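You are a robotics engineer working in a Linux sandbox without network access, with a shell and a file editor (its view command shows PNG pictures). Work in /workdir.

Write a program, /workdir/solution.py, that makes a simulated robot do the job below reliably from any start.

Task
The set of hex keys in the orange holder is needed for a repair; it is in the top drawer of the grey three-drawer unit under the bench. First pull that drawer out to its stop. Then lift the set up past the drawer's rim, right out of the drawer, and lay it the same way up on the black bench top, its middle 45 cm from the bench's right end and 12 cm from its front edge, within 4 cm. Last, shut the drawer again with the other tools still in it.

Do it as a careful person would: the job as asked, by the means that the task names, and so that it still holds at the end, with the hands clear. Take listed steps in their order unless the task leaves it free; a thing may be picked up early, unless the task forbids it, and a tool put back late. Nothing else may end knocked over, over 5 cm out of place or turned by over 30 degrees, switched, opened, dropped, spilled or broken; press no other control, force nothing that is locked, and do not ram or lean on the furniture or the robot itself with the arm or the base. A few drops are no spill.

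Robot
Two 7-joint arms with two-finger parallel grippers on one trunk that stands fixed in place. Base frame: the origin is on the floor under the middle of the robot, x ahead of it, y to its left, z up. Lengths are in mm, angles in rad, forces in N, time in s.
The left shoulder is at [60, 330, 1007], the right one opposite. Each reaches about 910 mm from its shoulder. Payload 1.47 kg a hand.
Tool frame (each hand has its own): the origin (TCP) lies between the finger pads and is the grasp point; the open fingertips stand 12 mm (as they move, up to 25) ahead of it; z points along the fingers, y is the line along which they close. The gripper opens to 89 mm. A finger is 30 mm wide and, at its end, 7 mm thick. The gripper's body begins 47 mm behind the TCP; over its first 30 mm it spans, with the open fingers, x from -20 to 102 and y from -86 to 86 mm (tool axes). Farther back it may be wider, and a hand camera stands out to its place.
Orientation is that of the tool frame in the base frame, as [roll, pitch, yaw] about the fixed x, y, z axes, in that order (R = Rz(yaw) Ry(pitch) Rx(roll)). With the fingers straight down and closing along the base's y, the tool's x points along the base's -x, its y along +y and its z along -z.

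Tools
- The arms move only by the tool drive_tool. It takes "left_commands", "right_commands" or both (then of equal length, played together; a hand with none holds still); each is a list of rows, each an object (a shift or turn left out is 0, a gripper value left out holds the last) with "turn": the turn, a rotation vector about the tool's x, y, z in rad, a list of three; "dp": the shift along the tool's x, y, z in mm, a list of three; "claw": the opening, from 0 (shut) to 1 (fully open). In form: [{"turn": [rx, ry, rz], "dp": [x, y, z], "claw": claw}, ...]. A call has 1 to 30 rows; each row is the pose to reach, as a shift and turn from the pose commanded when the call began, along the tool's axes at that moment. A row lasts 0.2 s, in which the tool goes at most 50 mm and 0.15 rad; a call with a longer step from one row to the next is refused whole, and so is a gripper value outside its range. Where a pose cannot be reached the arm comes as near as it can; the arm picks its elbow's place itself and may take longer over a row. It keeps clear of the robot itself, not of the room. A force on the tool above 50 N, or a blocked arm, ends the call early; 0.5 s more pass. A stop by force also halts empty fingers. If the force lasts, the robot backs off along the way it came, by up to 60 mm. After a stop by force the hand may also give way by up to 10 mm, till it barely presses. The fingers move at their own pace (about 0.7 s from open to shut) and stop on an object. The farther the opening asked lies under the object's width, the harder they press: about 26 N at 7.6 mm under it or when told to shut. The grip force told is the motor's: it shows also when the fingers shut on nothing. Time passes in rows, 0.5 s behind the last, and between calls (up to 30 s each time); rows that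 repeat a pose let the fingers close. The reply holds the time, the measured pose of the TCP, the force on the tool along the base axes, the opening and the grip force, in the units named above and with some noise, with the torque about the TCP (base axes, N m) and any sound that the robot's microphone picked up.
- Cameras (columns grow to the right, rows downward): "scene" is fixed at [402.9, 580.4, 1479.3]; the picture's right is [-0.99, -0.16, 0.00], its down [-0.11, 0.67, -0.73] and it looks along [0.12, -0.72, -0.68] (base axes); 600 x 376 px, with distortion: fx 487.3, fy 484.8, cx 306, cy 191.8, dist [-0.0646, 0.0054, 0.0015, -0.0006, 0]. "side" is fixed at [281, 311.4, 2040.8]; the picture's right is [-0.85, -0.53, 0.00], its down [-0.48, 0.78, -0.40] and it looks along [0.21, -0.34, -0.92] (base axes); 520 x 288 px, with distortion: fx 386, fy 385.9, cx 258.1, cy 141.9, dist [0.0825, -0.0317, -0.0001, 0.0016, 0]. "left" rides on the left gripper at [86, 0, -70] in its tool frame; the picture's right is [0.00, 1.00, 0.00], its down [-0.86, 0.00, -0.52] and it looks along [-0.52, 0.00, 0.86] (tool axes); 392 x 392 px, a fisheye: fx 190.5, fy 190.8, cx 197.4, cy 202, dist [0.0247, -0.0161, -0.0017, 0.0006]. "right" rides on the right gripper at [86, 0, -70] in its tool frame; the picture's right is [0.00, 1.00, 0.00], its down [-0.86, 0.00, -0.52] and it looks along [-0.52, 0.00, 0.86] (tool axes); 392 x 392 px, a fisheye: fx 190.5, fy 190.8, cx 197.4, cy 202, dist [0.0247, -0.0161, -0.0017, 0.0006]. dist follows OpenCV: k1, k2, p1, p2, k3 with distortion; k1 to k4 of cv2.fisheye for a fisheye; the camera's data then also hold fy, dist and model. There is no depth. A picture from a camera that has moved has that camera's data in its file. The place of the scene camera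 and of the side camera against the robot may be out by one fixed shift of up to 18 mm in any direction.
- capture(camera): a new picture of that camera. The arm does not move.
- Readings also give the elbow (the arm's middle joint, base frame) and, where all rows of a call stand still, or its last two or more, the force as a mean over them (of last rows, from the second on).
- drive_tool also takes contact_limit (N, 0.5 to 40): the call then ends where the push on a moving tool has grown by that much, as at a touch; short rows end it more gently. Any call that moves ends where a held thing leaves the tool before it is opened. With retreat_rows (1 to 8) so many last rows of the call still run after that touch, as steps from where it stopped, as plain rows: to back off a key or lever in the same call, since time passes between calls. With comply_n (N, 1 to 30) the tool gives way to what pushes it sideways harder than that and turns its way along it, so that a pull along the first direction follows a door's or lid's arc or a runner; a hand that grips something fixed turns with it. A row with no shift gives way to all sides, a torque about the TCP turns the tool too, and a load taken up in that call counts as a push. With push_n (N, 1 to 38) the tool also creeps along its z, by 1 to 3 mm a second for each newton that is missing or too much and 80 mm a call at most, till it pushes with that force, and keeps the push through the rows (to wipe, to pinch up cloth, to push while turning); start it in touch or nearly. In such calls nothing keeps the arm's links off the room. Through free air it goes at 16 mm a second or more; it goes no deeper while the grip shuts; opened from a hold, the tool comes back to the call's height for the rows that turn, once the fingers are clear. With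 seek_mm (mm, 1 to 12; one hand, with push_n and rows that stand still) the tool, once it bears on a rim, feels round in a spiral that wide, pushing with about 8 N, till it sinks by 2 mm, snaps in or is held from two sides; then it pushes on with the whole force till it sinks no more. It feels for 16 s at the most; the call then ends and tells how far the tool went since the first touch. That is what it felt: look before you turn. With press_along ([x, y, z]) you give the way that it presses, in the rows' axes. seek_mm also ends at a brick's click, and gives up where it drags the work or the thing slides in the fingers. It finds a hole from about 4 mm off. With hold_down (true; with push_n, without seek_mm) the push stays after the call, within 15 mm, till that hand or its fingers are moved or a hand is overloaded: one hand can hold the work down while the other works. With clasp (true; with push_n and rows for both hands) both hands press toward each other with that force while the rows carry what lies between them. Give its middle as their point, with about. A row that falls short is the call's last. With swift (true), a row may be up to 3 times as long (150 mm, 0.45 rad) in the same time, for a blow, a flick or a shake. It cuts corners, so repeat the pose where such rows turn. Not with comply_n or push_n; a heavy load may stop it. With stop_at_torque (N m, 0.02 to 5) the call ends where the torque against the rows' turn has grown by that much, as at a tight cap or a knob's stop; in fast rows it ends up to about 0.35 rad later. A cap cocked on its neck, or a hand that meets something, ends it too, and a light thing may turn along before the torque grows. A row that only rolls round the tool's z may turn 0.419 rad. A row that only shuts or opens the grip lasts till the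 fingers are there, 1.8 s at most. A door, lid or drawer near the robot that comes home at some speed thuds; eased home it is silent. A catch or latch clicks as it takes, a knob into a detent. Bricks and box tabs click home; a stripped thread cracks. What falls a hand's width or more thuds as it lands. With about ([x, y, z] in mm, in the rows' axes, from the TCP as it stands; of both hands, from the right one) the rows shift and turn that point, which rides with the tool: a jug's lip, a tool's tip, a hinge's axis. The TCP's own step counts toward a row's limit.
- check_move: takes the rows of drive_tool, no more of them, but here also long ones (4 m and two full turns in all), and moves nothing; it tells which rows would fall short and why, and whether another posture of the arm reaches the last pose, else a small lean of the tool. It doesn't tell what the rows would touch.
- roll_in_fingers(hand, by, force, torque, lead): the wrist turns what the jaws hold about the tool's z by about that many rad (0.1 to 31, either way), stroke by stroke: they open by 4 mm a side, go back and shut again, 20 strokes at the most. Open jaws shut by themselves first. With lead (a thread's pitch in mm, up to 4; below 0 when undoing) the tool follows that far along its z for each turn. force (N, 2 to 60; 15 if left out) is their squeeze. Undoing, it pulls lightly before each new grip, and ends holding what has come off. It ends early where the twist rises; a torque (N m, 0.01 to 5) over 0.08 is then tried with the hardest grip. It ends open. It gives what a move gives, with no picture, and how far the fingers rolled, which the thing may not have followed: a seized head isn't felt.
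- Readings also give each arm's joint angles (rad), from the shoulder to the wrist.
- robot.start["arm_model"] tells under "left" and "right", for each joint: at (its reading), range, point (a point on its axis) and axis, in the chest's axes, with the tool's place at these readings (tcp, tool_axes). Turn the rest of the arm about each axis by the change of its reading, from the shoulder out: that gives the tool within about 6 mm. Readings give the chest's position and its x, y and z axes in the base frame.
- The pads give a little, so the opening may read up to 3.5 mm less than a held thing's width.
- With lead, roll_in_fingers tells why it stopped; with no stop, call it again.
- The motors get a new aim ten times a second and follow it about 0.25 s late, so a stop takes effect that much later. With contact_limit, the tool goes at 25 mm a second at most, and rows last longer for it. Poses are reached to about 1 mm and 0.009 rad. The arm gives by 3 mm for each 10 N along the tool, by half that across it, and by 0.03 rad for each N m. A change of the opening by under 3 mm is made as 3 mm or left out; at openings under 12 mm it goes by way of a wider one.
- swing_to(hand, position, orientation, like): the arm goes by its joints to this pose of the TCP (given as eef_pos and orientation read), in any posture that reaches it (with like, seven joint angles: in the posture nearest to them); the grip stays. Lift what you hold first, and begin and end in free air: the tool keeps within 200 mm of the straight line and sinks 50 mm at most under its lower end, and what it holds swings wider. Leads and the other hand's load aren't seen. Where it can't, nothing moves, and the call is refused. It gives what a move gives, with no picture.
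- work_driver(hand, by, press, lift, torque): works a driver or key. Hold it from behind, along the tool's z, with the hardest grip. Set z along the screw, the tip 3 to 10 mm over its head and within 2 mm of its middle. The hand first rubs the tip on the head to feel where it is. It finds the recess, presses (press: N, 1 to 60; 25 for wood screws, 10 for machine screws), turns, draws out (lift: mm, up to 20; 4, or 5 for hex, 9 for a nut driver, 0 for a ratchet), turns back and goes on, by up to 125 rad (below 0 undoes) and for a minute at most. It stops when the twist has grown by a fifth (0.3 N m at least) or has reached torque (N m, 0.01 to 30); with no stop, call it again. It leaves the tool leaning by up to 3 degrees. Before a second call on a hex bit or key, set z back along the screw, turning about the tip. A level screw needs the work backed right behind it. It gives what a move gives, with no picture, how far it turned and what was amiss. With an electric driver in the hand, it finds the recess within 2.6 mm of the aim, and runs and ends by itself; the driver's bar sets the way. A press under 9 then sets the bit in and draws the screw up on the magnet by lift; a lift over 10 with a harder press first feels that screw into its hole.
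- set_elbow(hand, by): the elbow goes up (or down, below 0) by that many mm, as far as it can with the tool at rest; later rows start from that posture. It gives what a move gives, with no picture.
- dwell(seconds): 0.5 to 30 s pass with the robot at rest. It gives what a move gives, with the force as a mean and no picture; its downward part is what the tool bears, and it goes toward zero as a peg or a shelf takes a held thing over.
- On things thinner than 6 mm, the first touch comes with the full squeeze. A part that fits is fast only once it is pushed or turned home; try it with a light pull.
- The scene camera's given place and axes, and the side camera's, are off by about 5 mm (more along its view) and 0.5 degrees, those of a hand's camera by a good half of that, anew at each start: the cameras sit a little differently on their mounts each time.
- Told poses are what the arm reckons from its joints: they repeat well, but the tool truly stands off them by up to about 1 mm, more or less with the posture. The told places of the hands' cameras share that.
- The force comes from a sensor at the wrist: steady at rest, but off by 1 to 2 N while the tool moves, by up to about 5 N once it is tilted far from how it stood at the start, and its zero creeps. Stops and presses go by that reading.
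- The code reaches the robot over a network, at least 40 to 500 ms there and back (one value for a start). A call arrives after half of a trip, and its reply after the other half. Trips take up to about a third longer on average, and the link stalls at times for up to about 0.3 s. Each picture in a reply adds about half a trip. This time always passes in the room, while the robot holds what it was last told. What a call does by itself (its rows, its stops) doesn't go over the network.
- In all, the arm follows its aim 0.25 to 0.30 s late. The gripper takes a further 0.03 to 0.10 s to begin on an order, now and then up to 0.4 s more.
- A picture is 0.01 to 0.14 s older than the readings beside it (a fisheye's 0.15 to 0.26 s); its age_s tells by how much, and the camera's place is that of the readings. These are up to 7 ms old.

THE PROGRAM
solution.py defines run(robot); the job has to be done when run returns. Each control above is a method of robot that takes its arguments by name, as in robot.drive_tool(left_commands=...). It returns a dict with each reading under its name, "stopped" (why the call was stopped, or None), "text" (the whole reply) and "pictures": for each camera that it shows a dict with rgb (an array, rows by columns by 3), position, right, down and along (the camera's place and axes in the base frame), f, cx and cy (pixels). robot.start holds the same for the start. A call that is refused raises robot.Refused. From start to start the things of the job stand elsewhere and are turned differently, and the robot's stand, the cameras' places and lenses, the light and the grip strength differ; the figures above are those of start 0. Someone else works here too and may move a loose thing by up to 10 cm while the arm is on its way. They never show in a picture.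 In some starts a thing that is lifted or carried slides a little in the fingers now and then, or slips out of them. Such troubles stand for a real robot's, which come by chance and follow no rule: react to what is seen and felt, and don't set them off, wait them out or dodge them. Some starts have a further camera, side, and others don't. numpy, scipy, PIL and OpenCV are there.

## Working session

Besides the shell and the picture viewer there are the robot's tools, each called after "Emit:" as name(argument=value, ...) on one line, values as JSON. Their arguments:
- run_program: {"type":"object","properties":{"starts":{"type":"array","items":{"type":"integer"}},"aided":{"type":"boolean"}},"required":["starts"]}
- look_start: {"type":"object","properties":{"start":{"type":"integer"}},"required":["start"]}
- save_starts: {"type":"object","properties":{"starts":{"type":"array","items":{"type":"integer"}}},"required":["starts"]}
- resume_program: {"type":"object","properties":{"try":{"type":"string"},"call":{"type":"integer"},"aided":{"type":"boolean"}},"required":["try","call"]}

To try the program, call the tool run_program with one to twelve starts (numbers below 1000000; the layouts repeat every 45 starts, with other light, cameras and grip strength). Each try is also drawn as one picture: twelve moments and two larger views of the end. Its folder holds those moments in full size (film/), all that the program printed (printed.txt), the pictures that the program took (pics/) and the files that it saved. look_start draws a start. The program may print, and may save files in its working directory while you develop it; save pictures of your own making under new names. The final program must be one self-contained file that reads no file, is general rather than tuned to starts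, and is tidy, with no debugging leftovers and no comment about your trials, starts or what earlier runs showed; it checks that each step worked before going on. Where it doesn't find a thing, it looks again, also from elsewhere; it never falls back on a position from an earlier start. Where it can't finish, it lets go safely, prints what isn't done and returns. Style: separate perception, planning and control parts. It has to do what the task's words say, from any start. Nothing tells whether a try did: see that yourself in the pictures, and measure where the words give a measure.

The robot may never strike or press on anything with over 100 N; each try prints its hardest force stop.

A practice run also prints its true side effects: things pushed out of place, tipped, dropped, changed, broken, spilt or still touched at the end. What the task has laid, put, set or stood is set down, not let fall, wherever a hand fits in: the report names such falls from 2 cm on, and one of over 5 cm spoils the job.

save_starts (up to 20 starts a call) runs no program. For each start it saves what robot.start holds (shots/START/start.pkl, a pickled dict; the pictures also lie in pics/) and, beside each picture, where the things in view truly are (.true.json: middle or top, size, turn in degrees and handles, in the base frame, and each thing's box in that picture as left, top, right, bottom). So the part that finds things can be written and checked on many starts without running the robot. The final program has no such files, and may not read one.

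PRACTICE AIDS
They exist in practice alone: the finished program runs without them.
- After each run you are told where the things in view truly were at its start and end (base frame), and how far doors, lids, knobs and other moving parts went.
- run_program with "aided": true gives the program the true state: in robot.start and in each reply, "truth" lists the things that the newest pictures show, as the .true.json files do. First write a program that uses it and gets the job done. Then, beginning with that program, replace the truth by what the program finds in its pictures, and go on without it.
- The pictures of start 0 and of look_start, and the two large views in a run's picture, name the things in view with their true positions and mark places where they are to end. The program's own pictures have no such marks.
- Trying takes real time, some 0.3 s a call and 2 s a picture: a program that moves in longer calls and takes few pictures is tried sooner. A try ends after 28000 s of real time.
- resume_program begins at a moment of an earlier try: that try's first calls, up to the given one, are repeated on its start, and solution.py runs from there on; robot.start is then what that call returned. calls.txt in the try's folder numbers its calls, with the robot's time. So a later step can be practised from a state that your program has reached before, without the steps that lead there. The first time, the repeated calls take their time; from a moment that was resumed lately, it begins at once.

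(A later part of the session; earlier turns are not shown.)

```bash
cd /workdir && ls && cat build.sh && wc -l parts/* && ls runs 2>/dev/null | tail -30
```

```text
__pycache__
build.sh
dev.py
dv.py
ed.py
grid.py
kin.py
lg.sh
list.py
log.txt
mont.py
parts
parts_v1
pics
res.py
runs
shots
sm.py
solution.py
start0
t1.py
t10.py
t11.py
t12.py
t13.py
t14.py
t15.py
t16.py
t17.py
t18.py
t19.py
t2.py
t20.py
t21.py
t22.py
t23.py
t24.py
t25.py
t26.py
t27.py
t3.py
t4.py
t5.py
t6.py
t7.py
t8.py
t9.py
tmp
#!/bin/sh
cd /workdir/parts
if [ "$1" = final ]; then cat a_head.py b_percep.py c_plan.py d_task.py e_control.py f_job.py > ../solution.py
else cat a_head.py b_percep.py c_plan.py d_task.py e_control.py f_job.py x_log.py $1 > ../solution.py; fi
cd ..; python -m py_compile solution.py
   72 parts/a_head.py
  417 parts/b_percep.py
  344 parts/c_plan.py
  301 parts/d_task.py
  210 parts/e_control.py
  285 parts/f_job.py
   16 parts/x_aid.py
   17 parts/x_drag.py
   24 parts/x_drop.py
   83 parts/x_explore.py
   17 parts/x_fault.py
   12 parts/x_grip.py
   57 parts/x_log.py
    7 parts/x_resume34.py
   13 parts/x_ring.py
 1875 total
013_start29
013_start31
013_start51
013_start52
014_start29
015_start29
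016_start1
016_start15
016_start23
016_start8
017_start32
017_start33
017_start34
017_start35
017_start36
017_start37
018_start34
018_start79
019_start34
020_start34
021_start46
021_start48
021_start49
021_start53
021_start55
021_start57
021_start60
021_start62
021_start65
021_start68
```

```bash
cd /workdir && cat parts/a_head.py parts/b_percep.py
```

```text
"""Fetch the hex key set from the top drawer, lay it on the bench and shut the drawer.

Parts: geometry, perception (pictures -> places), planning (places -> postures and paths),
control (paths -> robot calls) and the job itself. Lengths are in mm, in the base frame.
"""
import contextlib
import itertools
from dataclasses import dataclass, replace

import cv2
import numpy as np
from scipy import ndimage, optimize
from scipy.spatial.transform import Rotation

GOAL_FROM_END = 450.0
GOAL_FROM_FRONT = 120.0
SIDES = ("left", "right")
UP = np.array([0.0, 0.0, 1.0])


class Failure(Exception):
    """A step did not work."""


# ----------------------------------------------------------------------------------------------
# Geometry
# ----------------------------------------------------------------------------------------------

def unit(v):
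    v = np.asarray(v, float)
    return v / np.linalg.norm(v, axis=-1, keepdims=True)


def heading(angle):
    """The level unit vector at this angle from the base's x."""
    return np.array([np.cos(angle), np.sin(angle), 0.0])


def fold(angle):
    """The angle between two lines: within a quarter turn either way."""
    return (angle + np.pi / 2) % np.pi - np.pi / 2


def turn(axis, angle):
    return Rotation.from_rotvec(np.asarray(axis, float) * angle).as_matrix()


def tool_axes(z, x):
    """The tool's orientation with its fingers along z and its camera on the side of x."""
    z = unit(z)
    x = unit(x - z * (x @ z))
    return np.column_stack([x, np.cross(z, x), z])


def leaning(towards, tilt):
    """The direction that points down, raised by tilt (degrees) towards a level direction."""
    return np.sin(np.radians(tilt)) * towards - np.cos(np.radians(tilt)) * UP


def turn_between(a, b):
    """The rotation vectors (base axes) that take orientations a to orientations b."""
    m = b @ np.swapaxes(a, -1, -2)
    return Rotation.from_matrix(m.reshape(-1, 3, 3)).as_rotvec().reshape(m.shape[:-1])


def local_to_base(origin, yaw, points):
    return np.asarray(points, float) @ turn(UP, yaw).T + origin


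def base_to_local(origin, yaw, points):
    return (np.asarray(points, float) - origin) @ turn(UP, yaw)


# ----------------------------------------------------------------------------------------------
# Perception: from pictures to the places of the drawer unit, the bench and the set
# ----------------------------------------------------------------------------------------------

# The drawer unit's make, in its own axes: from the middle of the top drawer's handle, with x into
# the unit, y to the left and z up.
BAR_LENGTH, BAR_WIDTH = 168.0, 12.0
BAR_LEVELS = (0.0, -162.0, -387.0)
UNIT_FOOT = -570.0
PANEL = ((39.0, -207.0, -66.0), (57.0, 207.0, 62.0))
TRAY = ((57.0, -174.5, -45.0), (540.0, 174.5, 35.0))
TRAY_WALL = 11.0
TRAY_FLOOR = -33.0
TRAVEL = 455.0
BENCH_HEIGHT, BENCH_SLAB = 800.0, 38.0
FISHEYE_FIELD = np.radians(62.0)

# The set's make, from its middle, with x along it and z towards its keys: two orange plates, the
# orange back between them, and the keys, each as (low corner, high corner, is it orange).
SET_SIZE = np.array([105.0, 36.0, 28.0])
SET_PARTS = (((-52, -18, -14), (52, -14, 14), True), ((-52, 14, -14), (52, 18, 14), True),
             ((-29, -14, -14), (29, 14, -10), True), ((-40, -14, -10), (40, 14, 9), False))


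class View:
    """A picture with its camera."""

    def __init__(self, picture, hidden_by=()):
        """hidden_by: balls (x, y, z, radius) that block the camera's sight."""
        self.rgb = np.asarray(picture["rgb"], np.float32)
        self.grey = self.rgb.mean(-1)
        self.eye = np.array(picture["position"], float)
        axes = np.array([picture[name] for name in ("right", "down", "along")], float)
        self.axes = Rotation.from_matrix(axes).as_matrix()
        self.focal = np.array([picture["f"], picture.get("fy", picture["f"])])
        self.centre = np.array([picture["cx"], picture["cy"]])
        self.distortion = np.array(picture["dist"], float)[:4]
        self.open = self._open_sight(hidden_by)

    def _open_sight(self, balls):
        rows, columns = np.indices(self.grey.shape)
        self.rays = self.ray(np.stack([columns, rows], -1))
        sight = self.rays @ self.axes[2] > np.cos(FISHEYE_FIELD)
        for ball in balls:
            distance = np.linalg.norm(ball[:3] - self.eye)
            if distance > 1.5 * ball[3]:
                rim = np.sqrt(distance ** 2 - (ball[3] + 2) ** 2)
                sight &= self.rays @ (ball[:3] - self.eye) < rim
        return sight

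    def _bend(self, angle):
        return angle * np.polyval([*self.distortion[::-1], 1.0], angle ** 2)

    def project(self, points):
        local = (np.asarray(points, float) - self.eye) @ self.axes.T
        aside = np.maximum(np.hypot(local[..., 0], local[..., 1]), 1e-9)
        angle = np.arctan2(aside, local[..., 2])
        bent = self._bend(np.minimum(angle, 1.4)) + np.maximum(angle - 1.4, 0)
        return local[..., :2] * (bent / aside)[..., None] * self.focal + self.centre

    def ray(self, pixels):
        offset = (np.asarray(pixels, float) - self.centre) / self.focal
        bent = np.maximum(np.linalg.norm(offset, axis=-1, keepdims=True), 1e-9)
        angle = bent
        for _ in range(6):
            angle = np.minimum(angle - (self._bend(angle) - bent), 1.4)
        return np.concatenate([offset / bent * np.sin(angle), np.cos(angle)], -1) @ self.axes

    def on_level(self, pixels, z):
        rays = self.ray(pixels)
        return self.eye + rays * (z - self.eye[2]) / rays[..., 2:]

    def sample(self, image, points):
        """An image's values where the points appear; zero outside it."""
        pixels = self.project(points)
        return ndimage.map_coordinates(np.asarray(image, np.float32),
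                                       [pixels[..., 1], pixels[..., 0]], order=1)

    def sees(self, points):
        return self.sample(self.open, points) > 0.99


def level_grid(xs, ys, z=0.0):
    return np.stack(np.broadcast_arrays(xs[:, None], ys[None, :], z), -1).astype(float)


def bright_lines(view, width):
    """How far each pixel stands out above its surroundings, for things under this many pixels."""
    grey = cv2.GaussianBlur(view.grey, (0, 0), 0.8)
    disc = cv2.getStructuringElement(cv2.MORPH_ELLIPSE, (width, width))
    ground = cv2.morphologyEx(grey, cv2.MORPH_OPEN, disc)
    return (grey - ground) / (ground + 15) * view.open


@dataclass
class Drawer:
    """The top drawer: its handle when shut, the way into the unit, and how far it is out.

    tools: points of the other tools in it, as they lie while it is open.
    """
    handle: np.ndarray
    yaw: float
    out: float = 0.0
    tools: tuple = ()

    @property
    def inward(self):
        return heading(self.yaw)

    @property
    def left(self):
        return np.cross(UP, self.inward)

    @property
    def origin(self):
        return self.handle - self.out * self.inward

    def at(self, *local):
        return local_to_base(self.origin, self.yaw, local)

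    def shows(self, eye, points):
        """Whether the drawer's front and walls leave the sight from the eye to the points free."""
        eye, points = (base_to_local(self.origin, self.yaw, p) for p in (eye, points))
        _, (panel_back, _, panel_top) = PANEL
        (front, _, _), (_, side, rim) = TRAY
        at_rim, at_top = (
            points + (eye - points) * np.clip((z - points[:, 2:]) / (eye - points)[:, 2:], 0, 1)
            for z in (rim, panel_top))
        inside = (at_rim[:, 0] > front + TRAY_WALL) & (np.abs(at_rim[:, 1]) < side - TRAY_WALL)
        return inside & (at_top[:, 0] > panel_back) | (points[:, 2] > panel_top)


@dataclass
class Bench:
    """The bench top: its front right corner, and the way from its front edge to its back."""
    corner: np.ndarray
    yaw: float

    def at(self, *local):
        return local_to_base(self.corner, self.yaw, local)

    @property
    def goal(self):
        return self.at(GOAL_FROM_FRONT, GOAL_FROM_END, 0)

    def inward_of_edge(self, point):
        return (point - self.corner) @ heading(self.yaw)

    def bears(self, keys):
        return abs(keys.foot[2] - self.corner[2]) < SET_SIZE[2]


@dataclass
class KeySet:
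    """The set of hex keys: the ground under its middle, its long axis, and how it lies.

    roll: quarter turns about that axis from having its keys up; 1 or -1 is on a side.
    """
    foot: np.ndarray
    yaw: float
    roll: int = 0

    @property
    def size(self):
        return SET_SIZE[[0, 2, 1]] if self.roll % 2 else SET_SIZE

    @property
    def middle(self):
        return self.foot + self.size[2] / 2 * UP

    @property
    def corners(self):
        unit_box = np.array(list(itertools.product((-0.49, 0.49), (-0.5, 0.5), (0.05, 0.95))))
        return local_to_base(self.foot, self.yaw, unit_box * self.size)

    def rolls_from(self, other, after=0):
        """How many quarter turns it is from lying the other's way up, after this many more."""
        return abs(abs((self.roll + after + 1) % 4 - 1) - abs(other.roll))

    def is_near(self, other, distance, degrees):
        return (other is not None and np.linalg.norm(other.foot - self.foot) < distance
                and abs(fold(other.yaw - self.yaw)) < np.radians(degrees)
                and not self.rolls_from(other))

    def looks_orange(self, eye, rays):
        """For each ray from the eye, whether it first meets an orange part of the set."""
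        axes = turn(UP, self.yaw) @ turn([1, 0, 0], self.roll * np.pi / 2)
        eye, rays = (eye - self.middle) @ axes, rays @ axes + 1e-9
        nearest, orange = np.full(len(rays), np.inf), np.zeros(len(rays), bool)
        for low, high, is_orange in SET_PARTS:
            depths = (np.array([low, high])[:, None] - eye) / rays
            enters, leaves = depths.min(0).max(-1), depths.max(0).min(-1)
            hit = enters < np.minimum(leaves, nearest)
            nearest[hit], orange[hit] = enters[hit], is_orange
        return orange


def spot_drawer_unit(views, cell=5.0):
    """Search the robot's surroundings for bright bars above one another; None if unsure."""
    xs, ys = np.arange(250, 1100, cell), np.arange(-900, 900, cell)
    maps = []
    for view in views:
        lines = np.minimum(bright_lines(view, 9), 1.0)
        maps.append([view.sample(lines, level_grid(xs, ys, level - UNIT_FOOT))
                     for level in BAR_LEVELS])
    offsets = level_grid(*[np.arange(-30, 31) * cell] * 2)
    scores, yaws = np.zeros((2, len(xs), len(ys)))
    for yaw in np.radians(np.arange(-90, 90, 3.0)):
        across, along, _ = np.abs(np.moveaxis(base_to_local(0, yaw, offsets), -1, 0))
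        bar = (across <= BAR_WIDTH / 2) & (along <= BAR_LENGTH / 2)
        beyond = (across <= BAR_WIDTH / 2) & (np.abs(along - BAR_LENGTH / 2 - 35) <= 25)
        beside = (np.abs(across - 30) <= 15) & (along <= BAR_LENGTH / 2)
        kernel = np.float32(bar / bar.sum() - beyond / beyond.sum() - beside / beside.sum())
        score = 0.0
        for levels in maps:
            top, middle, low = (cv2.dilate(np.maximum(cv2.filter2D(level, -1, kernel), 0),
                                           np.ones((3, 3))) for level in levels)
            upper = np.sqrt(top * middle)
            score = score + upper + 0.5 * np.minimum(low, upper)
        yaws = np.where(score > scores, yaw, yaws)
        scores = np.maximum(score, scores)
    i, j = np.unravel_index(np.argmax(scores), scores.shape)
    rival = scores[np.hypot(xs[:, None] - xs[i], ys - ys[j]) > 80].max()
    handle = np.array([xs[i], ys[j], -UNIT_FOOT])
    yaw = yaws[i, j] + (0 if heading(yaws[i, j]) @ handle > 0 else np.pi)
    return Drawer(handle, yaw) if scores[i, j] > max(0.4, 1.1 * rival) else None


def bench_over(drawer):
    """A first idea of the bench, to aim the camera: flush with the unit, its end beside it."""
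    return Bench(drawer.at(-20, -400, UNIT_FOOT + BENCH_HEIGHT), drawer.yaw)


def edge_steps(view, bench, edge, shifts, width):
    """How much darker it is inside than outside of one edge of the bench top, along that edge.

    edge: 0 for the front, 1 for the right end; shifts: of the edge inwards, one row for each.
    """
    inward, along = (heading(bench.yaw + k * np.pi / 2) for k in (edge, 1 - edge))
    steps = np.linspace(15, (600, 220)[edge], 60)
    points = bench.corner + np.multiply.outer(shifts, inward)[:, None] + np.outer(steps, along)
    points[..., 2] -= BENCH_SLAB * ((view.eye - points) @ inward < 0)
    both = np.stack([points - width * inward, points + width * inward])
    outside, inside = view.sample(view.grey, both)
    return (outside - inside) / (outside + inside + 20) * view.sees(both).all(0)


def measure_bench(views, guess):
    """Fit the bench top's front edge and right end to the views; None if they do not show it."""
    def strength(bench, edge, shifts, width, ceiling):
        steps = [edge_steps(view, bench, edge, np.array(shifts, float), width) for view in views]
        return np.mean(np.tanh(np.array(steps) / ceiling), axis=(0, 2))

    def varied(values):
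        return Bench(bench.corner + values[:3], bench.yaw + values[3] / 300)

    def misfit(values, width):
        edges = sum(strength(varied(values), edge, [0], width, 0.5)[0] for edge in (0, 1))
        return (values[2] / 60) ** 2 - edges

    shifts, changes = np.arange(-150, 151, 3.0), np.radians(np.arange(-9, 9.1, 0.75))
    turned = [replace(guess, yaw=guess.yaw + change) for change in changes]
    table = np.array([strength(bench, 0, shifts, 7, 0.15) for bench in turned])
    i, j = np.unravel_index(np.argmax(table), table.shape)
    bench = replace(turned[i], corner=turned[i].at(shifts[j], 0, 0))
    bench.corner = bench.at(0, shifts[np.argmax(strength(bench, 1, shifts, 7, 0.15))], 0)
    options = {"initial_simplex": np.vstack([np.zeros(4), 4 * np.eye(4)]), "xatol": 0.3}
    for width in (5, 2.5):
        fit = optimize.minimize(misfit, np.zeros(4), (width,), "Nelder-Mead", options=options)
        bench = varied(fit.x)
    return bench if all(strength(bench, edge, [0], 5, 0.15)[0] > 0.35 for edge in (0, 1)) else None


def sight_bar_ends(view, drawer, reach=45):
    """The ends of the handle that a view shows near their expected place, as (sign, ray)."""
    across = unit(np.cross(drawer.left, view.eye - drawer.origin))

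    def offsets(margin):
        return np.meshgrid(*(np.arange(-half - margin, half + margin + 1) for half in (100, 15)))

    a, b = offsets(reach)
    points = drawer.origin + a[..., None] * drawer.left + b[..., None] * across
    seen = np.float32(view.sees(points))
    strip = np.float32(np.log(view.sample(view.grey, points) + 10)) * seen

    def mean_over(window):
        window = np.float32(window / window.sum())
        total, share = (cv2.matchTemplate(image, window, cv2.TM_CCORR) for image in (strip, seen))
        return np.where(share > 0.4, total / np.maximum(share, 0.4), np.nan)

    a, b = offsets(0)
    on_length, on_width = np.abs(a) <= (BAR_LENGTH + 4) / 2, np.abs(b) < BAR_WIDTH / 2
    bar, ends = mean_over(on_length & on_width), mean_over(~on_length & on_width)
    sides = np.maximum(mean_over(on_length & (b > 7)), mean_over(on_length & (b < -7)))
    score = np.nan_to_num(np.minimum(bar - sides, bar - ends) + 0.5 * (2 * bar - sides - ends))
    i, j = np.unravel_index(np.argmax(score), score.shape)
    if score[i, j] < 0.2:
        return []
    middle, sights = drawer.origin + (j - reach) * drawer.left + (i - reach) * across, []
    for sign in (1, -1):
        line = middle + sign * np.outer(BAR_LENGTH / 2 + np.arange(-24, 28, 0.5), drawer.left)
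        band = line + np.arange(-4, 5)[:, None, None] * across
        fall = -ndimage.gaussian_filter1d(view.sample(view.grey, band).mean(0), 3, order=1)
        k = np.argmax(fall * ndimage.minimum_filter1d(view.sees(line), 9))
        brightness = view.sample(view.grey, line[:k + 1]).mean()
        if view.sees(line[:k + 8]).all() and fall[k] > 0.02 * brightness:
            sights.append((sign, unit(line[k] - view.eye)))
    return sights


def find_handle(views, drawer):
    """The middle of the handle, from the lines of sight to its ends; None unless they agree."""
    lines = []
    for view in views:
        near_side = unit(np.cross(np.cross(drawer.left, view.eye - drawer.origin), drawer.left))
        for sign, ray in sight_bar_ends(view, drawer):
            rim = sign * BAR_LENGTH / 2 * drawer.left + BAR_WIDTH / 2 * near_side
            lines.append((view.eye - rim, np.eye(3) - np.outer(ray, ray)))
    normal = sum((across for _, across in lines), np.zeros((3, 3)))
    if np.linalg.eigvalsh(normal)[0] < 0.1:
        return None
    handle = np.linalg.solve(normal, sum(across @ point for point, across in lines))
    miss = max(np.linalg.norm(across @ (handle - point)) for point, across in lines)
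    return handle if miss < 8 else None


def orange_mask(view):
    logs = np.log(cv2.GaussianBlur(view.rgb, (0, 0), 0.7) + 12)
    logs -= np.median((logs - logs[..., 1:2])[view.open], axis=0)
    red, green, blue = np.moveaxis(logs, -1, 0)
    orange = (red - green > 0.27) & (green - blue > 0.05) & (green - blue < 2.2 * (red - green))
    return ndimage.binary_opening(orange & view.open, np.ones((2, 2)))


def fit_set(view, drawer, pixels, ground, roll):
    """The set whose outline best wraps these orange pixels, and by how many mm it misses them."""
    level = ground + SET_SIZE[2] / 2
    points = view.on_level(pixels, level)[:, :2]
    (x, y), (a, b), angle = cv2.minAreaRect(np.float32(points))
    yaw = np.radians(angle + (90 if b > a else 0))
    directions = np.array([heading(yaw + k * np.pi / 12)[:2] for k in range(24)]).T
    extents = (points @ directions).max(0)

    def placed(values):
        return KeySet(np.array([*values[:2], ground]), values[2] / 50, roll)

    def in_sight(corners):
        return view.sees(corners) & drawer.shows(view.eye, corners)

    def misses(values):
        corners = placed(values).corners
        rays = corners - view.eye
        reach = (view.eye + rays * (level - view.eye[2]) / rays[:, 2:])[:, :2] @ directions
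        miss = extents - reach.max(0) - values[3]
        hidden = ~in_sight(corners)[reach.argmax(0)]
        return np.append(np.where(hidden, np.maximum(miss, 0.1 * miss), miss), values[3])

    fit = optimize.least_squares(misses, [x, y, 50 * yaw, 0], loss="soft_l1", f_scale=2)
    keys = placed(fit.x)
    if in_sight(keys.corners).mean() < 0.5:
        return keys, np.inf
    return keys, np.sqrt(np.mean(fit.fun ** 2)) + abs(fit.x[3]) / 4


def colour_misfit(view, drawer, orange, keys, radius=65.0):
    """The area (square mm) round the set that is orange and should not be, or the other way."""
    towards = keys.middle - view.eye
    near = view.rays @ towards > (towards @ towards) / np.hypot(radius, np.linalg.norm(towards))
    rays = view.rays[near]
    wrong = view.open[near] & drawer.shows(view.eye, view.eye + rays * towards[2] / rays[:, 2:])
    for slack in 3.0 * np.vstack([view.axes[:2], -view.axes[:2]]):
        wrong &= orange[near] != keys.looks_orange(view.eye + slack, rays)
    return np.pi * radius ** 2 * wrong.mean()


def find_set(view, bench, drawer):
    """The set, if the view shows it in the open drawer or on the bench top before the goal."""
    (front, right, _), (back, left, _) = TRAY
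    grounds = [(bench.corner, bench.yaw, (-10, GOAL_FROM_END - 220), (270, GOAL_FROM_END + 220))]
    if drawer.out > TRAVEL / 2:
        grounds.append((drawer.at(0, 0, TRAY_FLOOR), drawer.yaw, (front, right), (back, left)))
    orange, fits = orange_mask(view), []
    orange &= view.rays[..., 2] < -0.3
    for origin, yaw, low, high in grounds:
        pixels = np.argwhere(orange)[:, ::-1]
        if view.eye[2] < origin[2] + 60 or not len(pixels):
            continue
        places = base_to_local(origin, yaw, view.on_level(pixels, origin[2] + SET_SIZE[2] / 2))
        within = np.all((places[:, :2] >= low) & (places[:, :2] < high), axis=1)
        pixels, cells = pixels[within], np.int32((places[within, :2] - low) / 4)
        covered = np.zeros(np.subtract(high, low).astype(int) // 4 + 1, bool)
        covered[tuple(cells.T)] = True
        patches, _ = ndimage.label(ndimage.binary_dilation(covered, np.ones((9, 9))))
        groups = patches[tuple(cells.T)]
        fits += [fit_set(view, drawer, pixels[groups == group], origin[2], roll)
                 for group in np.unique(groups) if np.sum(groups == group) >= 40 for roll in (0, 1)]
    lies = [(miss + colour_misfit(view, drawer, orange, lie) / 100, lie)
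            for keys, miss in fits if miss < 4.0
            for lie in (keys, replace(keys, roll=2 - 3 * keys.roll))]
    misfit, keys = min(lies, key=lambda lie: lie[0], default=(np.inf, None))
    return keys if misfit < 12.0 else None


def find_other_tools(view, drawer, keys):
    """Points of the dark or coloured things, other than the set, on the drawer's light floor."""
    (front, right, _), (_, left, _) = TRAY
    grid = level_grid(np.arange(front + 30, TRAVEL, 5), np.arange(right + 30, left - 30, 5))
    points = local_to_base(drawer.at(0, 0, TRAY_FLOOR + 10), drawer.yaw, grid)
    light = view.sample(view.rgb.min(-1), points)
    dark = light < 0.5 * cv2.morphologyEx(light, cv2.MORPH_CLOSE, np.ones((15, 15)))
    off_set = np.abs(base_to_local(keys.foot, keys.yaw, points)) - keys.size / 2
    dark &= ndimage.minimum_filter(view.sees(points), 5) & (off_set[..., :2].max(-1) > 15)
    points = points[::2, ::2][ndimage.binary_opening(dark, np.ones((2, 2)))[::2, ::2]]
    return tuple(points[drawer.shows(view.eye, points)])
```

```bash
cd /workdir && cat parts/c_plan.py
```

```text
# ----------------------------------------------------------------------------------------------
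# Planning: the robot's shape, its kinematics and paths that keep clear of things
# ----------------------------------------------------------------------------------------------

FULL_OPENING = 88.8
CAMERA_PLACE = np.array([86.0, 0.0, -70.0])
CAMERA_VIEW = unit([-0.52, 0.0, 0.86])
JOINT_MARGIN = 0.08

# Balls (x, y, z, radius) that cover the right arm's links at zero joint angles, from the shoulder.
LINK_BALLS = (
    [(0, 0, -215, 62), (0, 0, -145, 52), (0, 0, -75, 52), (0, 0, 0, 54), (0, 45, 0, 54)],
    [(0, 100, 0, 56), (0, 85, 60, 52), (0, 50, 120, 52), (0, 10, 170, 50)],
    [(5, 5, 215, 50), (30, 5, 260, 52), (52, 10, 293, 54), (52, -35, 293, 52)],
    [(52, -95, 293, 56), (35, -85, 345, 48), (10, -55, 395, 48), (-15, -20, 440, 46),
     (-25, 0, 480, 44)],
    [(-25, -15, 515, 42), (-25, -50, 555, 40), (-25, -72, 595, 40), (-25, -72, 635, 46)],
    [(-25, -25, 635, 44), (-25, 15, 635, 46), (-63, 8, 635, 44), (-101, 0, 630, 48),
     (-101, 0, 668, 43), (-101, 0, 705, 43)],
)

# Balls that cover the gripper's body, its plug, its control box and its camera, in tool axes.
BODY_BALLS = np.array(
    [(0, 0, -150, 43), (0, 48, -162, 18), (0, -48, -162, 18), (-48, 0, -122, 23),
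     (-48, 0, -100, 23), (86, 0, -73, 23), (68, 0, -98, 12), (50, 0, -122, 14)]
    + [(0, y, z, r) for y in (-24, 0, 24) for z, r in ((-122, 37), (-96, 31), (-76, 26))]
    + [(x, y, -58, 13) for x in (-9, 9) for y in (-26, -9, 9, 26)], float)

# The robot's own stand: (low corner, high corner) of its plate, column, mast and head.
STAND = (((-135, -462, 688), (160, 462, 742)), ((-95, -95, 0), (95, 95, 690)),
         ((-135, -35, 740), (-65, 35, 1400)), ((-270, -160, 1360), (40, 160, 1620)))


def knuckle_place(opening):
    """(y, z) in tool axes of the joint that carries a finger."""
    y = opening / 2 + 26.0
    return y, -91.0 + np.sqrt(55.0 ** 2 - (y - 35.0) ** 2)


def fingertip_reach(opening):
    """How far the fingertips stand ahead of the TCP."""
    return knuckle_place(opening)[1] + 61.0


def finger_balls(opening):
    """Balls that cover both fingers and their linkage, in tool axes."""
    y, z = knuckle_place(opening)
    pad, tip = opening / 2, fingertip_reach(opening)
    balls = [(x, pad + r, tip - back, r) for x in (-11, 0, 11)
             for back, r in ((4, 4), (12, 4.5), (21, 5.5), (31, 7))]
    balls += [(x, y - 13, z + 15, 10) for x in (-7, 7)] + [(x, y, z, 11) for x in (-6, 6)]
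    balls += [(0, y + 2, z - 16, 14), (0, (y + 35) / 2 + 10, (z - 91) / 2 - 6, 14)]
    balls = np.array(balls, float)
    return np.vstack([balls, balls * [1, -1, 1, 1]])


def tool_balls(opening):
    return np.vstack([BODY_BALLS, finger_balls(opening)])


def coarse_tool_balls(opening):
    fingers = [(0, side * (opening / 2 + out), z, radius)
               for side in (-1, 1) for out, z, radius in ((16, -50, 28), (0, 0, 26))]
    return np.vstack([BODY_BALLS[:8], [(0, 0, -100, 52)], fingers])


def posed(balls, p, R):
    """The middles of balls given in tool axes, for tool poses (..., 3) and (..., 3, 3)."""
    return balls[:, :3] @ np.swapaxes(R, -1, -2) + p[..., None, :]


class Boxes:
    """Upright boxes, each given as (origin, yaw, low corner, high corner)."""

    def __init__(self, boxes):
        self.boxes = [(turn(UP, yaw), local_to_base(origin, yaw, np.add(low, high) / 2),
                       np.subtract(high, low) / 2) for origin, yaw, low, high in boxes]

    def clearance(self, middles, radii):
        """The least gap between the balls (..., n, 3) and the boxes."""
        gap = np.full(middles.shape[:-1], np.inf)
        for axes, centre, half in self.boxes:
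            d = np.abs((middles - centre) @ axes) - half
            outside = np.maximum(d, 0.0)
            deepest = np.maximum(np.maximum(d[..., 0], d[..., 1]), d[..., 2])
            distance = np.sqrt(np.einsum("...i,...i", outside, outside)) + np.minimum(deepest, 0)
            gap = np.minimum(gap, distance)
        return (gap - radii).min(-1)


def ball_gap(a, radii_a, b, radii_b):
    """The least gap between two sets of balls."""
    square = ((a * a).sum(-1)[..., :, None] + (b * b).sum(-1)[..., None, :]
              - 2 * a @ np.swapaxes(b, -1, -2))
    return (np.sqrt(np.maximum(square, 0)) - radii_a[:, None] - radii_b).min((-1, -2))


class Arm:
    """Kinematics and shape of one arm. All methods take many postures at once."""

    def __init__(self, start, side):
        model = start["arm_model"][side]
        chest, axes = np.array(start["chest position"]), np.array(start["chest axes"])
        self.rest = np.array(model["at"])
        self.limits = np.array(model["range"]) + [JOINT_MARGIN, -JOINT_MARGIN]
        self.points = np.array(model["point"]) @ axes + chest
        self.axes = unit(np.array(model["axis"]) @ axes)
        self.tcp = np.array(model["tcp"]) @ axes + chest
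        self.tool = Rotation.from_matrix((np.array(model["tool_axes"]) @ axes).T).as_matrix()
        self.shoulder = self.points[0]
        self.skew = [np.cross(np.eye(3), axis) for axis in self.axes]
        mirror = np.array([1, -1 if side == "left" else 1, 1, 1])
        self.links = []
        for balls, (R, t) in zip(LINK_BALLS, self._links(np.zeros(7))):
            balls = np.array(balls, float) * mirror
            balls[:, :3] = (balls[:, :3] + self.shoulder - t) @ R
            self.links.append(balls)
        self.radii = np.concatenate([balls[:, 3] for balls in self.links])
        self.link_of = np.concatenate([[i] * len(balls) for i, balls in enumerate(self.links)])

    def _links(self, q):
        change = (np.asarray(q, float) - self.rest)[..., None, None]
        R, t, links = np.eye(3), np.zeros(3), []
        for i, (K, point) in enumerate(zip(self.skew, self.points)):
            angle = change[..., i, :, :]
            r = np.eye(3) + np.sin(angle) * K + (1 - np.cos(angle)) * (K @ K)
            t = t + (R @ (point - r @ point)[..., None])[..., 0]
            R = R @ r
            links.append((R, t))
        return links

    def pose(self, q):
        R, t = self._links(q)[-1]
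        return R @ self.tcp + t, R @ self.tool

    def shape(self, q):
        """The middles of the links' balls, and the tool's pose."""
        links = self._links(q)
        middles = np.concatenate([posed(b, t, R) for b, (R, t) in zip(self.links, links)], -2)
        R, t = links[-1]
        return middles, R @ self.tcp + t, R @ self.tool

    def balls(self, q, tool):
        """The balls (x, y, z, radius) of the links and of a tool at one posture."""
        middles, p, R = self.shape(q)
        return np.vstack([np.c_[middles, self.radii], np.c_[posed(tool, p, R), tool[:, 3]]])

    def _linearise(self, q, p, R):
        """The pose error and the Jacobian, with 300 mm counted as one radian."""
        links = self._links(q)
        last_R, last_t = links[-1]
        tcp = last_R @ self.tcp + last_t
        axes = np.stack([r @ a for (r, _), a in zip(links, self.axes)], -2)
        points = np.stack([r @ c + t for (r, t), c in zip(links, self.points)], -2)
        jacobian = np.concatenate([np.cross(axes, tcp[..., None, :] - points) / 300, axes], -1)
        error = np.concatenate([(p - tcp) / 300, turn_between(last_R @ self.tool, R)], -1)
        return error, jacobian

    def solve(self, q, p, R, rounds=40):
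        """From postures q to the poses by the least joint motion: postures, and which got there."""
        for _ in range(rounds):
            error, jacobian = self._linearise(q, p, R)
            damping = 1e-5 + 0.05 * (error ** 2).sum(-1)[..., None, None]
            normal = np.swapaxes(jacobian, -1, -2) @ jacobian + damping * np.eye(6)
            step = (jacobian @ np.linalg.solve(normal, error[..., None]))[..., 0]
            q = np.clip(q + step, *self.limits.T)
        error, _ = self._linearise(q, p, R)
        return q, np.abs(error).max(-1) < 2e-3

    def agility(self, q):
        """The Jacobian's least singular value: zero where the arm cannot follow some motion."""
        return np.linalg.svd(self._linearise(q, *self.pose(q))[1], compute_uv=False)[..., -1]


class Space:
    """What one arm has to keep clear of: the room, the stand, itself and the other arm."""

    STAND_BOXES = Boxes([(np.zeros(3), 0.0, low, high) for low, high in STAND])

    def __init__(self, arm, room, other_balls, opening):
        self.arm, self.room, self.other = arm, Boxes(room), other_balls
        self.tool, self.coarse_tool = tool_balls(opening), coarse_tool_balls(opening)

    def tool_gap(self, p, R):
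        return self.room.clearance(posed(self.tool, p, R), self.tool[:, 3])

    def arm_gap(self, q):
        """The least gap of the links to the room, and of the links and the tool to the robot."""
        middles, p, R = self.arm.shape(q)
        link, radii = self.arm.link_of, self.arm.radii
        balls = np.concatenate([middles, posed(self.coarse_tool, p, R)], -2)
        link = np.concatenate([link, [6] * len(self.coarse_tool)])
        radii = np.concatenate([radii, self.coarse_tool[:, 3]])

        def part(first, last):
            chosen = (link >= first) & (link <= last)
            return balls[..., chosen, :], radii[chosen]

        return np.min([self.room.clearance(*part(1, 5)),
                       self.STAND_BOXES.clearance(*part(2, 6)),
                       ball_gap(*part(1, 6), self.other[:, :3], self.other[:, 3]),
                       ball_gap(*part(0, 0), *part(3, 6)) + 5,
                       ball_gap(*part(1, 2), *part(5, 6)) + 5,
                       ball_gap(*part(3, 3), *part(6, 6)) + 5], axis=0)

    def gap(self, q):
        return np.minimum(self.arm_gap(q), self.tool_gap(*self.arm.pose(q)))


def between(a, b, step):
    """Postures on the straight way from a to b, both included."""
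    return np.linspace(a, b, 2 + int(np.abs(b - a).max() / step))


def find_path(space, start, goal, rng, margin=35.0):
    """A list of postures joined by clear straight joint moves (RRT-connect), or None."""
    ends = np.array([start, goal])
    end_gaps = space.gap(ends)

    def clear_part(a, b):
        way = between(a, b, 0.04)
        from_ends = np.linalg.norm(way[:, None] - ends, axis=-1)
        needed = np.minimum(margin, (end_gaps - 3 + 40 * from_ends).min(-1))
        good = space.gap(way) >= needed
        return way[:len(way) if good.all() else int(np.argmin(good))], good.all()

    def grow(tree, target):
        nodes, parents = tree
        nearest = int(np.argmin(np.linalg.norm(np.array(nodes) - target, axis=1)))
        way, whole = clear_part(nodes[nearest], target)
        if not whole and len(way) < 5:
            return False, False
        nodes.append(way[-1 if whole else -3])
        parents.append(nearest)
        return True, whole

    def branch(tree):
        nodes, parents = tree
        index, postures = len(nodes) - 1, []
        while index >= 0:
            postures.append(nodes[index])
            index = parents[index]
        return postures

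    def shorten(path):
        for _ in range(40):
            if len(path) == 2:
                break
            i, j = sorted(rng.choice(len(path) - 1, 2, replace=False))
            a, b = (path[k] + rng.random() * (path[k + 1] - path[k]) for k in (i, j))
            if clear_part(a, b)[1]:
                path = path[:i + 1] + [a, b] + path[j + 1:]
        kept = [0]
        while kept[-1] < len(path) - 1:
            kept.append(next(j for j in range(len(path) - 1, kept[-1], -1)
                             if j == kept[-1] + 1 or clear_part(path[kept[-1]], path[j])[1]))
        return [path[k] for k in kept]

    if clear_part(start, goal)[1]:
        return [start, goal]
    trees = ([start], [-1]), ([goal], [-1])
    for attempt in range(500):
        grown, other = trees[attempt % 2], trees[1 - attempt % 2]
        spread = 0.3 + attempt / 300
        sample = start + rng.random() * (goal - start) + rng.normal(0, spread, 7)
        if grow(grown, np.clip(sample, *space.arm.limits.T))[0] and grow(other, grown[0][-1])[1]:
            return shorten(branch(trees[0])[::-1] + branch(trees[1])[1:])
    return None


def straight_poses(paths, step=30.0, turn_step=0.12):
    """Places and axes (path, n, ...) on the straight ways through equally long lists of poses."""
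    places, axes = (np.array([[pose[i] for pose in path] for path in paths]) for i in (0, 1))
    out_p, out_R = [places[:, 0]], [axes[:, 0]]
    for k in range(places.shape[1] - 1):
        shift, spin = places[:, k + 1] - places[:, k], turn_between(axes[:, k], axes[:, k + 1])
        count = 1 + int(max(np.linalg.norm(shift, axis=1).max() / step,
                            np.linalg.norm(spin, axis=1).max() / turn_step))
        for share in np.arange(1, count + 1) / count:
            out_p.append(places[:, k] + share * shift)
            out_R.append(Rotation.from_rotvec(share * spin).as_matrix() @ axes[:, k])
    return np.stack(out_p, 1), np.stack(out_R, 1)


@dataclass
class Option:
    """One way to do a step: the tool's key poses, the fingers' opening, and its drawbacks."""
    poses: list
    opening: float
    cost: float = 0.0
    thickness: float = 0.0


@dataclass
class Stroke:
    """An option with the posture from which straight moves carry it out."""
    option: Option
    posture: np.ndarray
    cost: float


def trace(space, postures, indices, places, axes, margin):
    """Follow tool paths from the postures as the robot would; drop those that do not stay clear.

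    Gives, for the others, the indices of their paths, their last postures and their costs.
    """
    arm, cost = space.arm, np.zeros(len(postures))
    for k in range(places.shape[1]):
        if not len(postures):
            break
        before = postures
        postures, good = arm.solve(postures, places[indices, k], axes[indices, k], rounds=4)
        gap, agility = space.arm_gap(postures), arm.agility(postures)
        slack = np.minimum(postures - arm.limits[:, 0], arm.limits[:, 1] - postures).min(-1)
        good &= (gap > margin) & (agility > 0.03) & (slack > 0.01)
        good &= np.abs(postures - before).max(-1) < 0.5
        cost = np.maximum(cost, np.maximum(55 - gap, 0) / 12 + np.maximum(0.16 - agility, 0) * 20
                          + np.maximum(0.3 - slack, 0) * 6)
        postures, indices, cost = postures[good], indices[good], cost[good]
    return indices, postures, cost


def stays_clear(space, posture, poses, margin=10.0):
    """Whether the arm gets from this posture through the poses by straight moves."""
    way = straight_poses([[space.arm.pose(posture), *poses]])
    return len(trace(space, posture[None], np.array([0]), *way, margin)[0]) > 0


def find_strokes(space, posture, options, rng, margin=22.0, seeds=24):
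    """The options that the arm can carry out, traced back from their ends; the best come first."""
    if not options:
        return []
    arm = space.arm
    places, axes = straight_poses([option.poses[::-1] for option in options])
    indices = np.repeat(np.arange(len(options)), seeds)
    spread = np.tile(np.linspace(0, 1.6, seeds), len(options))[:, None]
    guesses = np.clip(posture + spread * rng.normal(size=(len(indices), 7)), *arm.limits.T)
    ends, good = arm.solve(guesses, places[indices, 0], axes[indices, 0], rounds=25)
    strokes = []
    for i, first, cost in zip(*trace(space, ends[good], indices[good], places, axes, margin)):
        cost += options[i].cost + 0.3 * np.linalg.norm(first - posture)
        strokes.append(Stroke(options[i], first, cost))
    return sorted(strokes, key=lambda stroke: stroke.cost)
```

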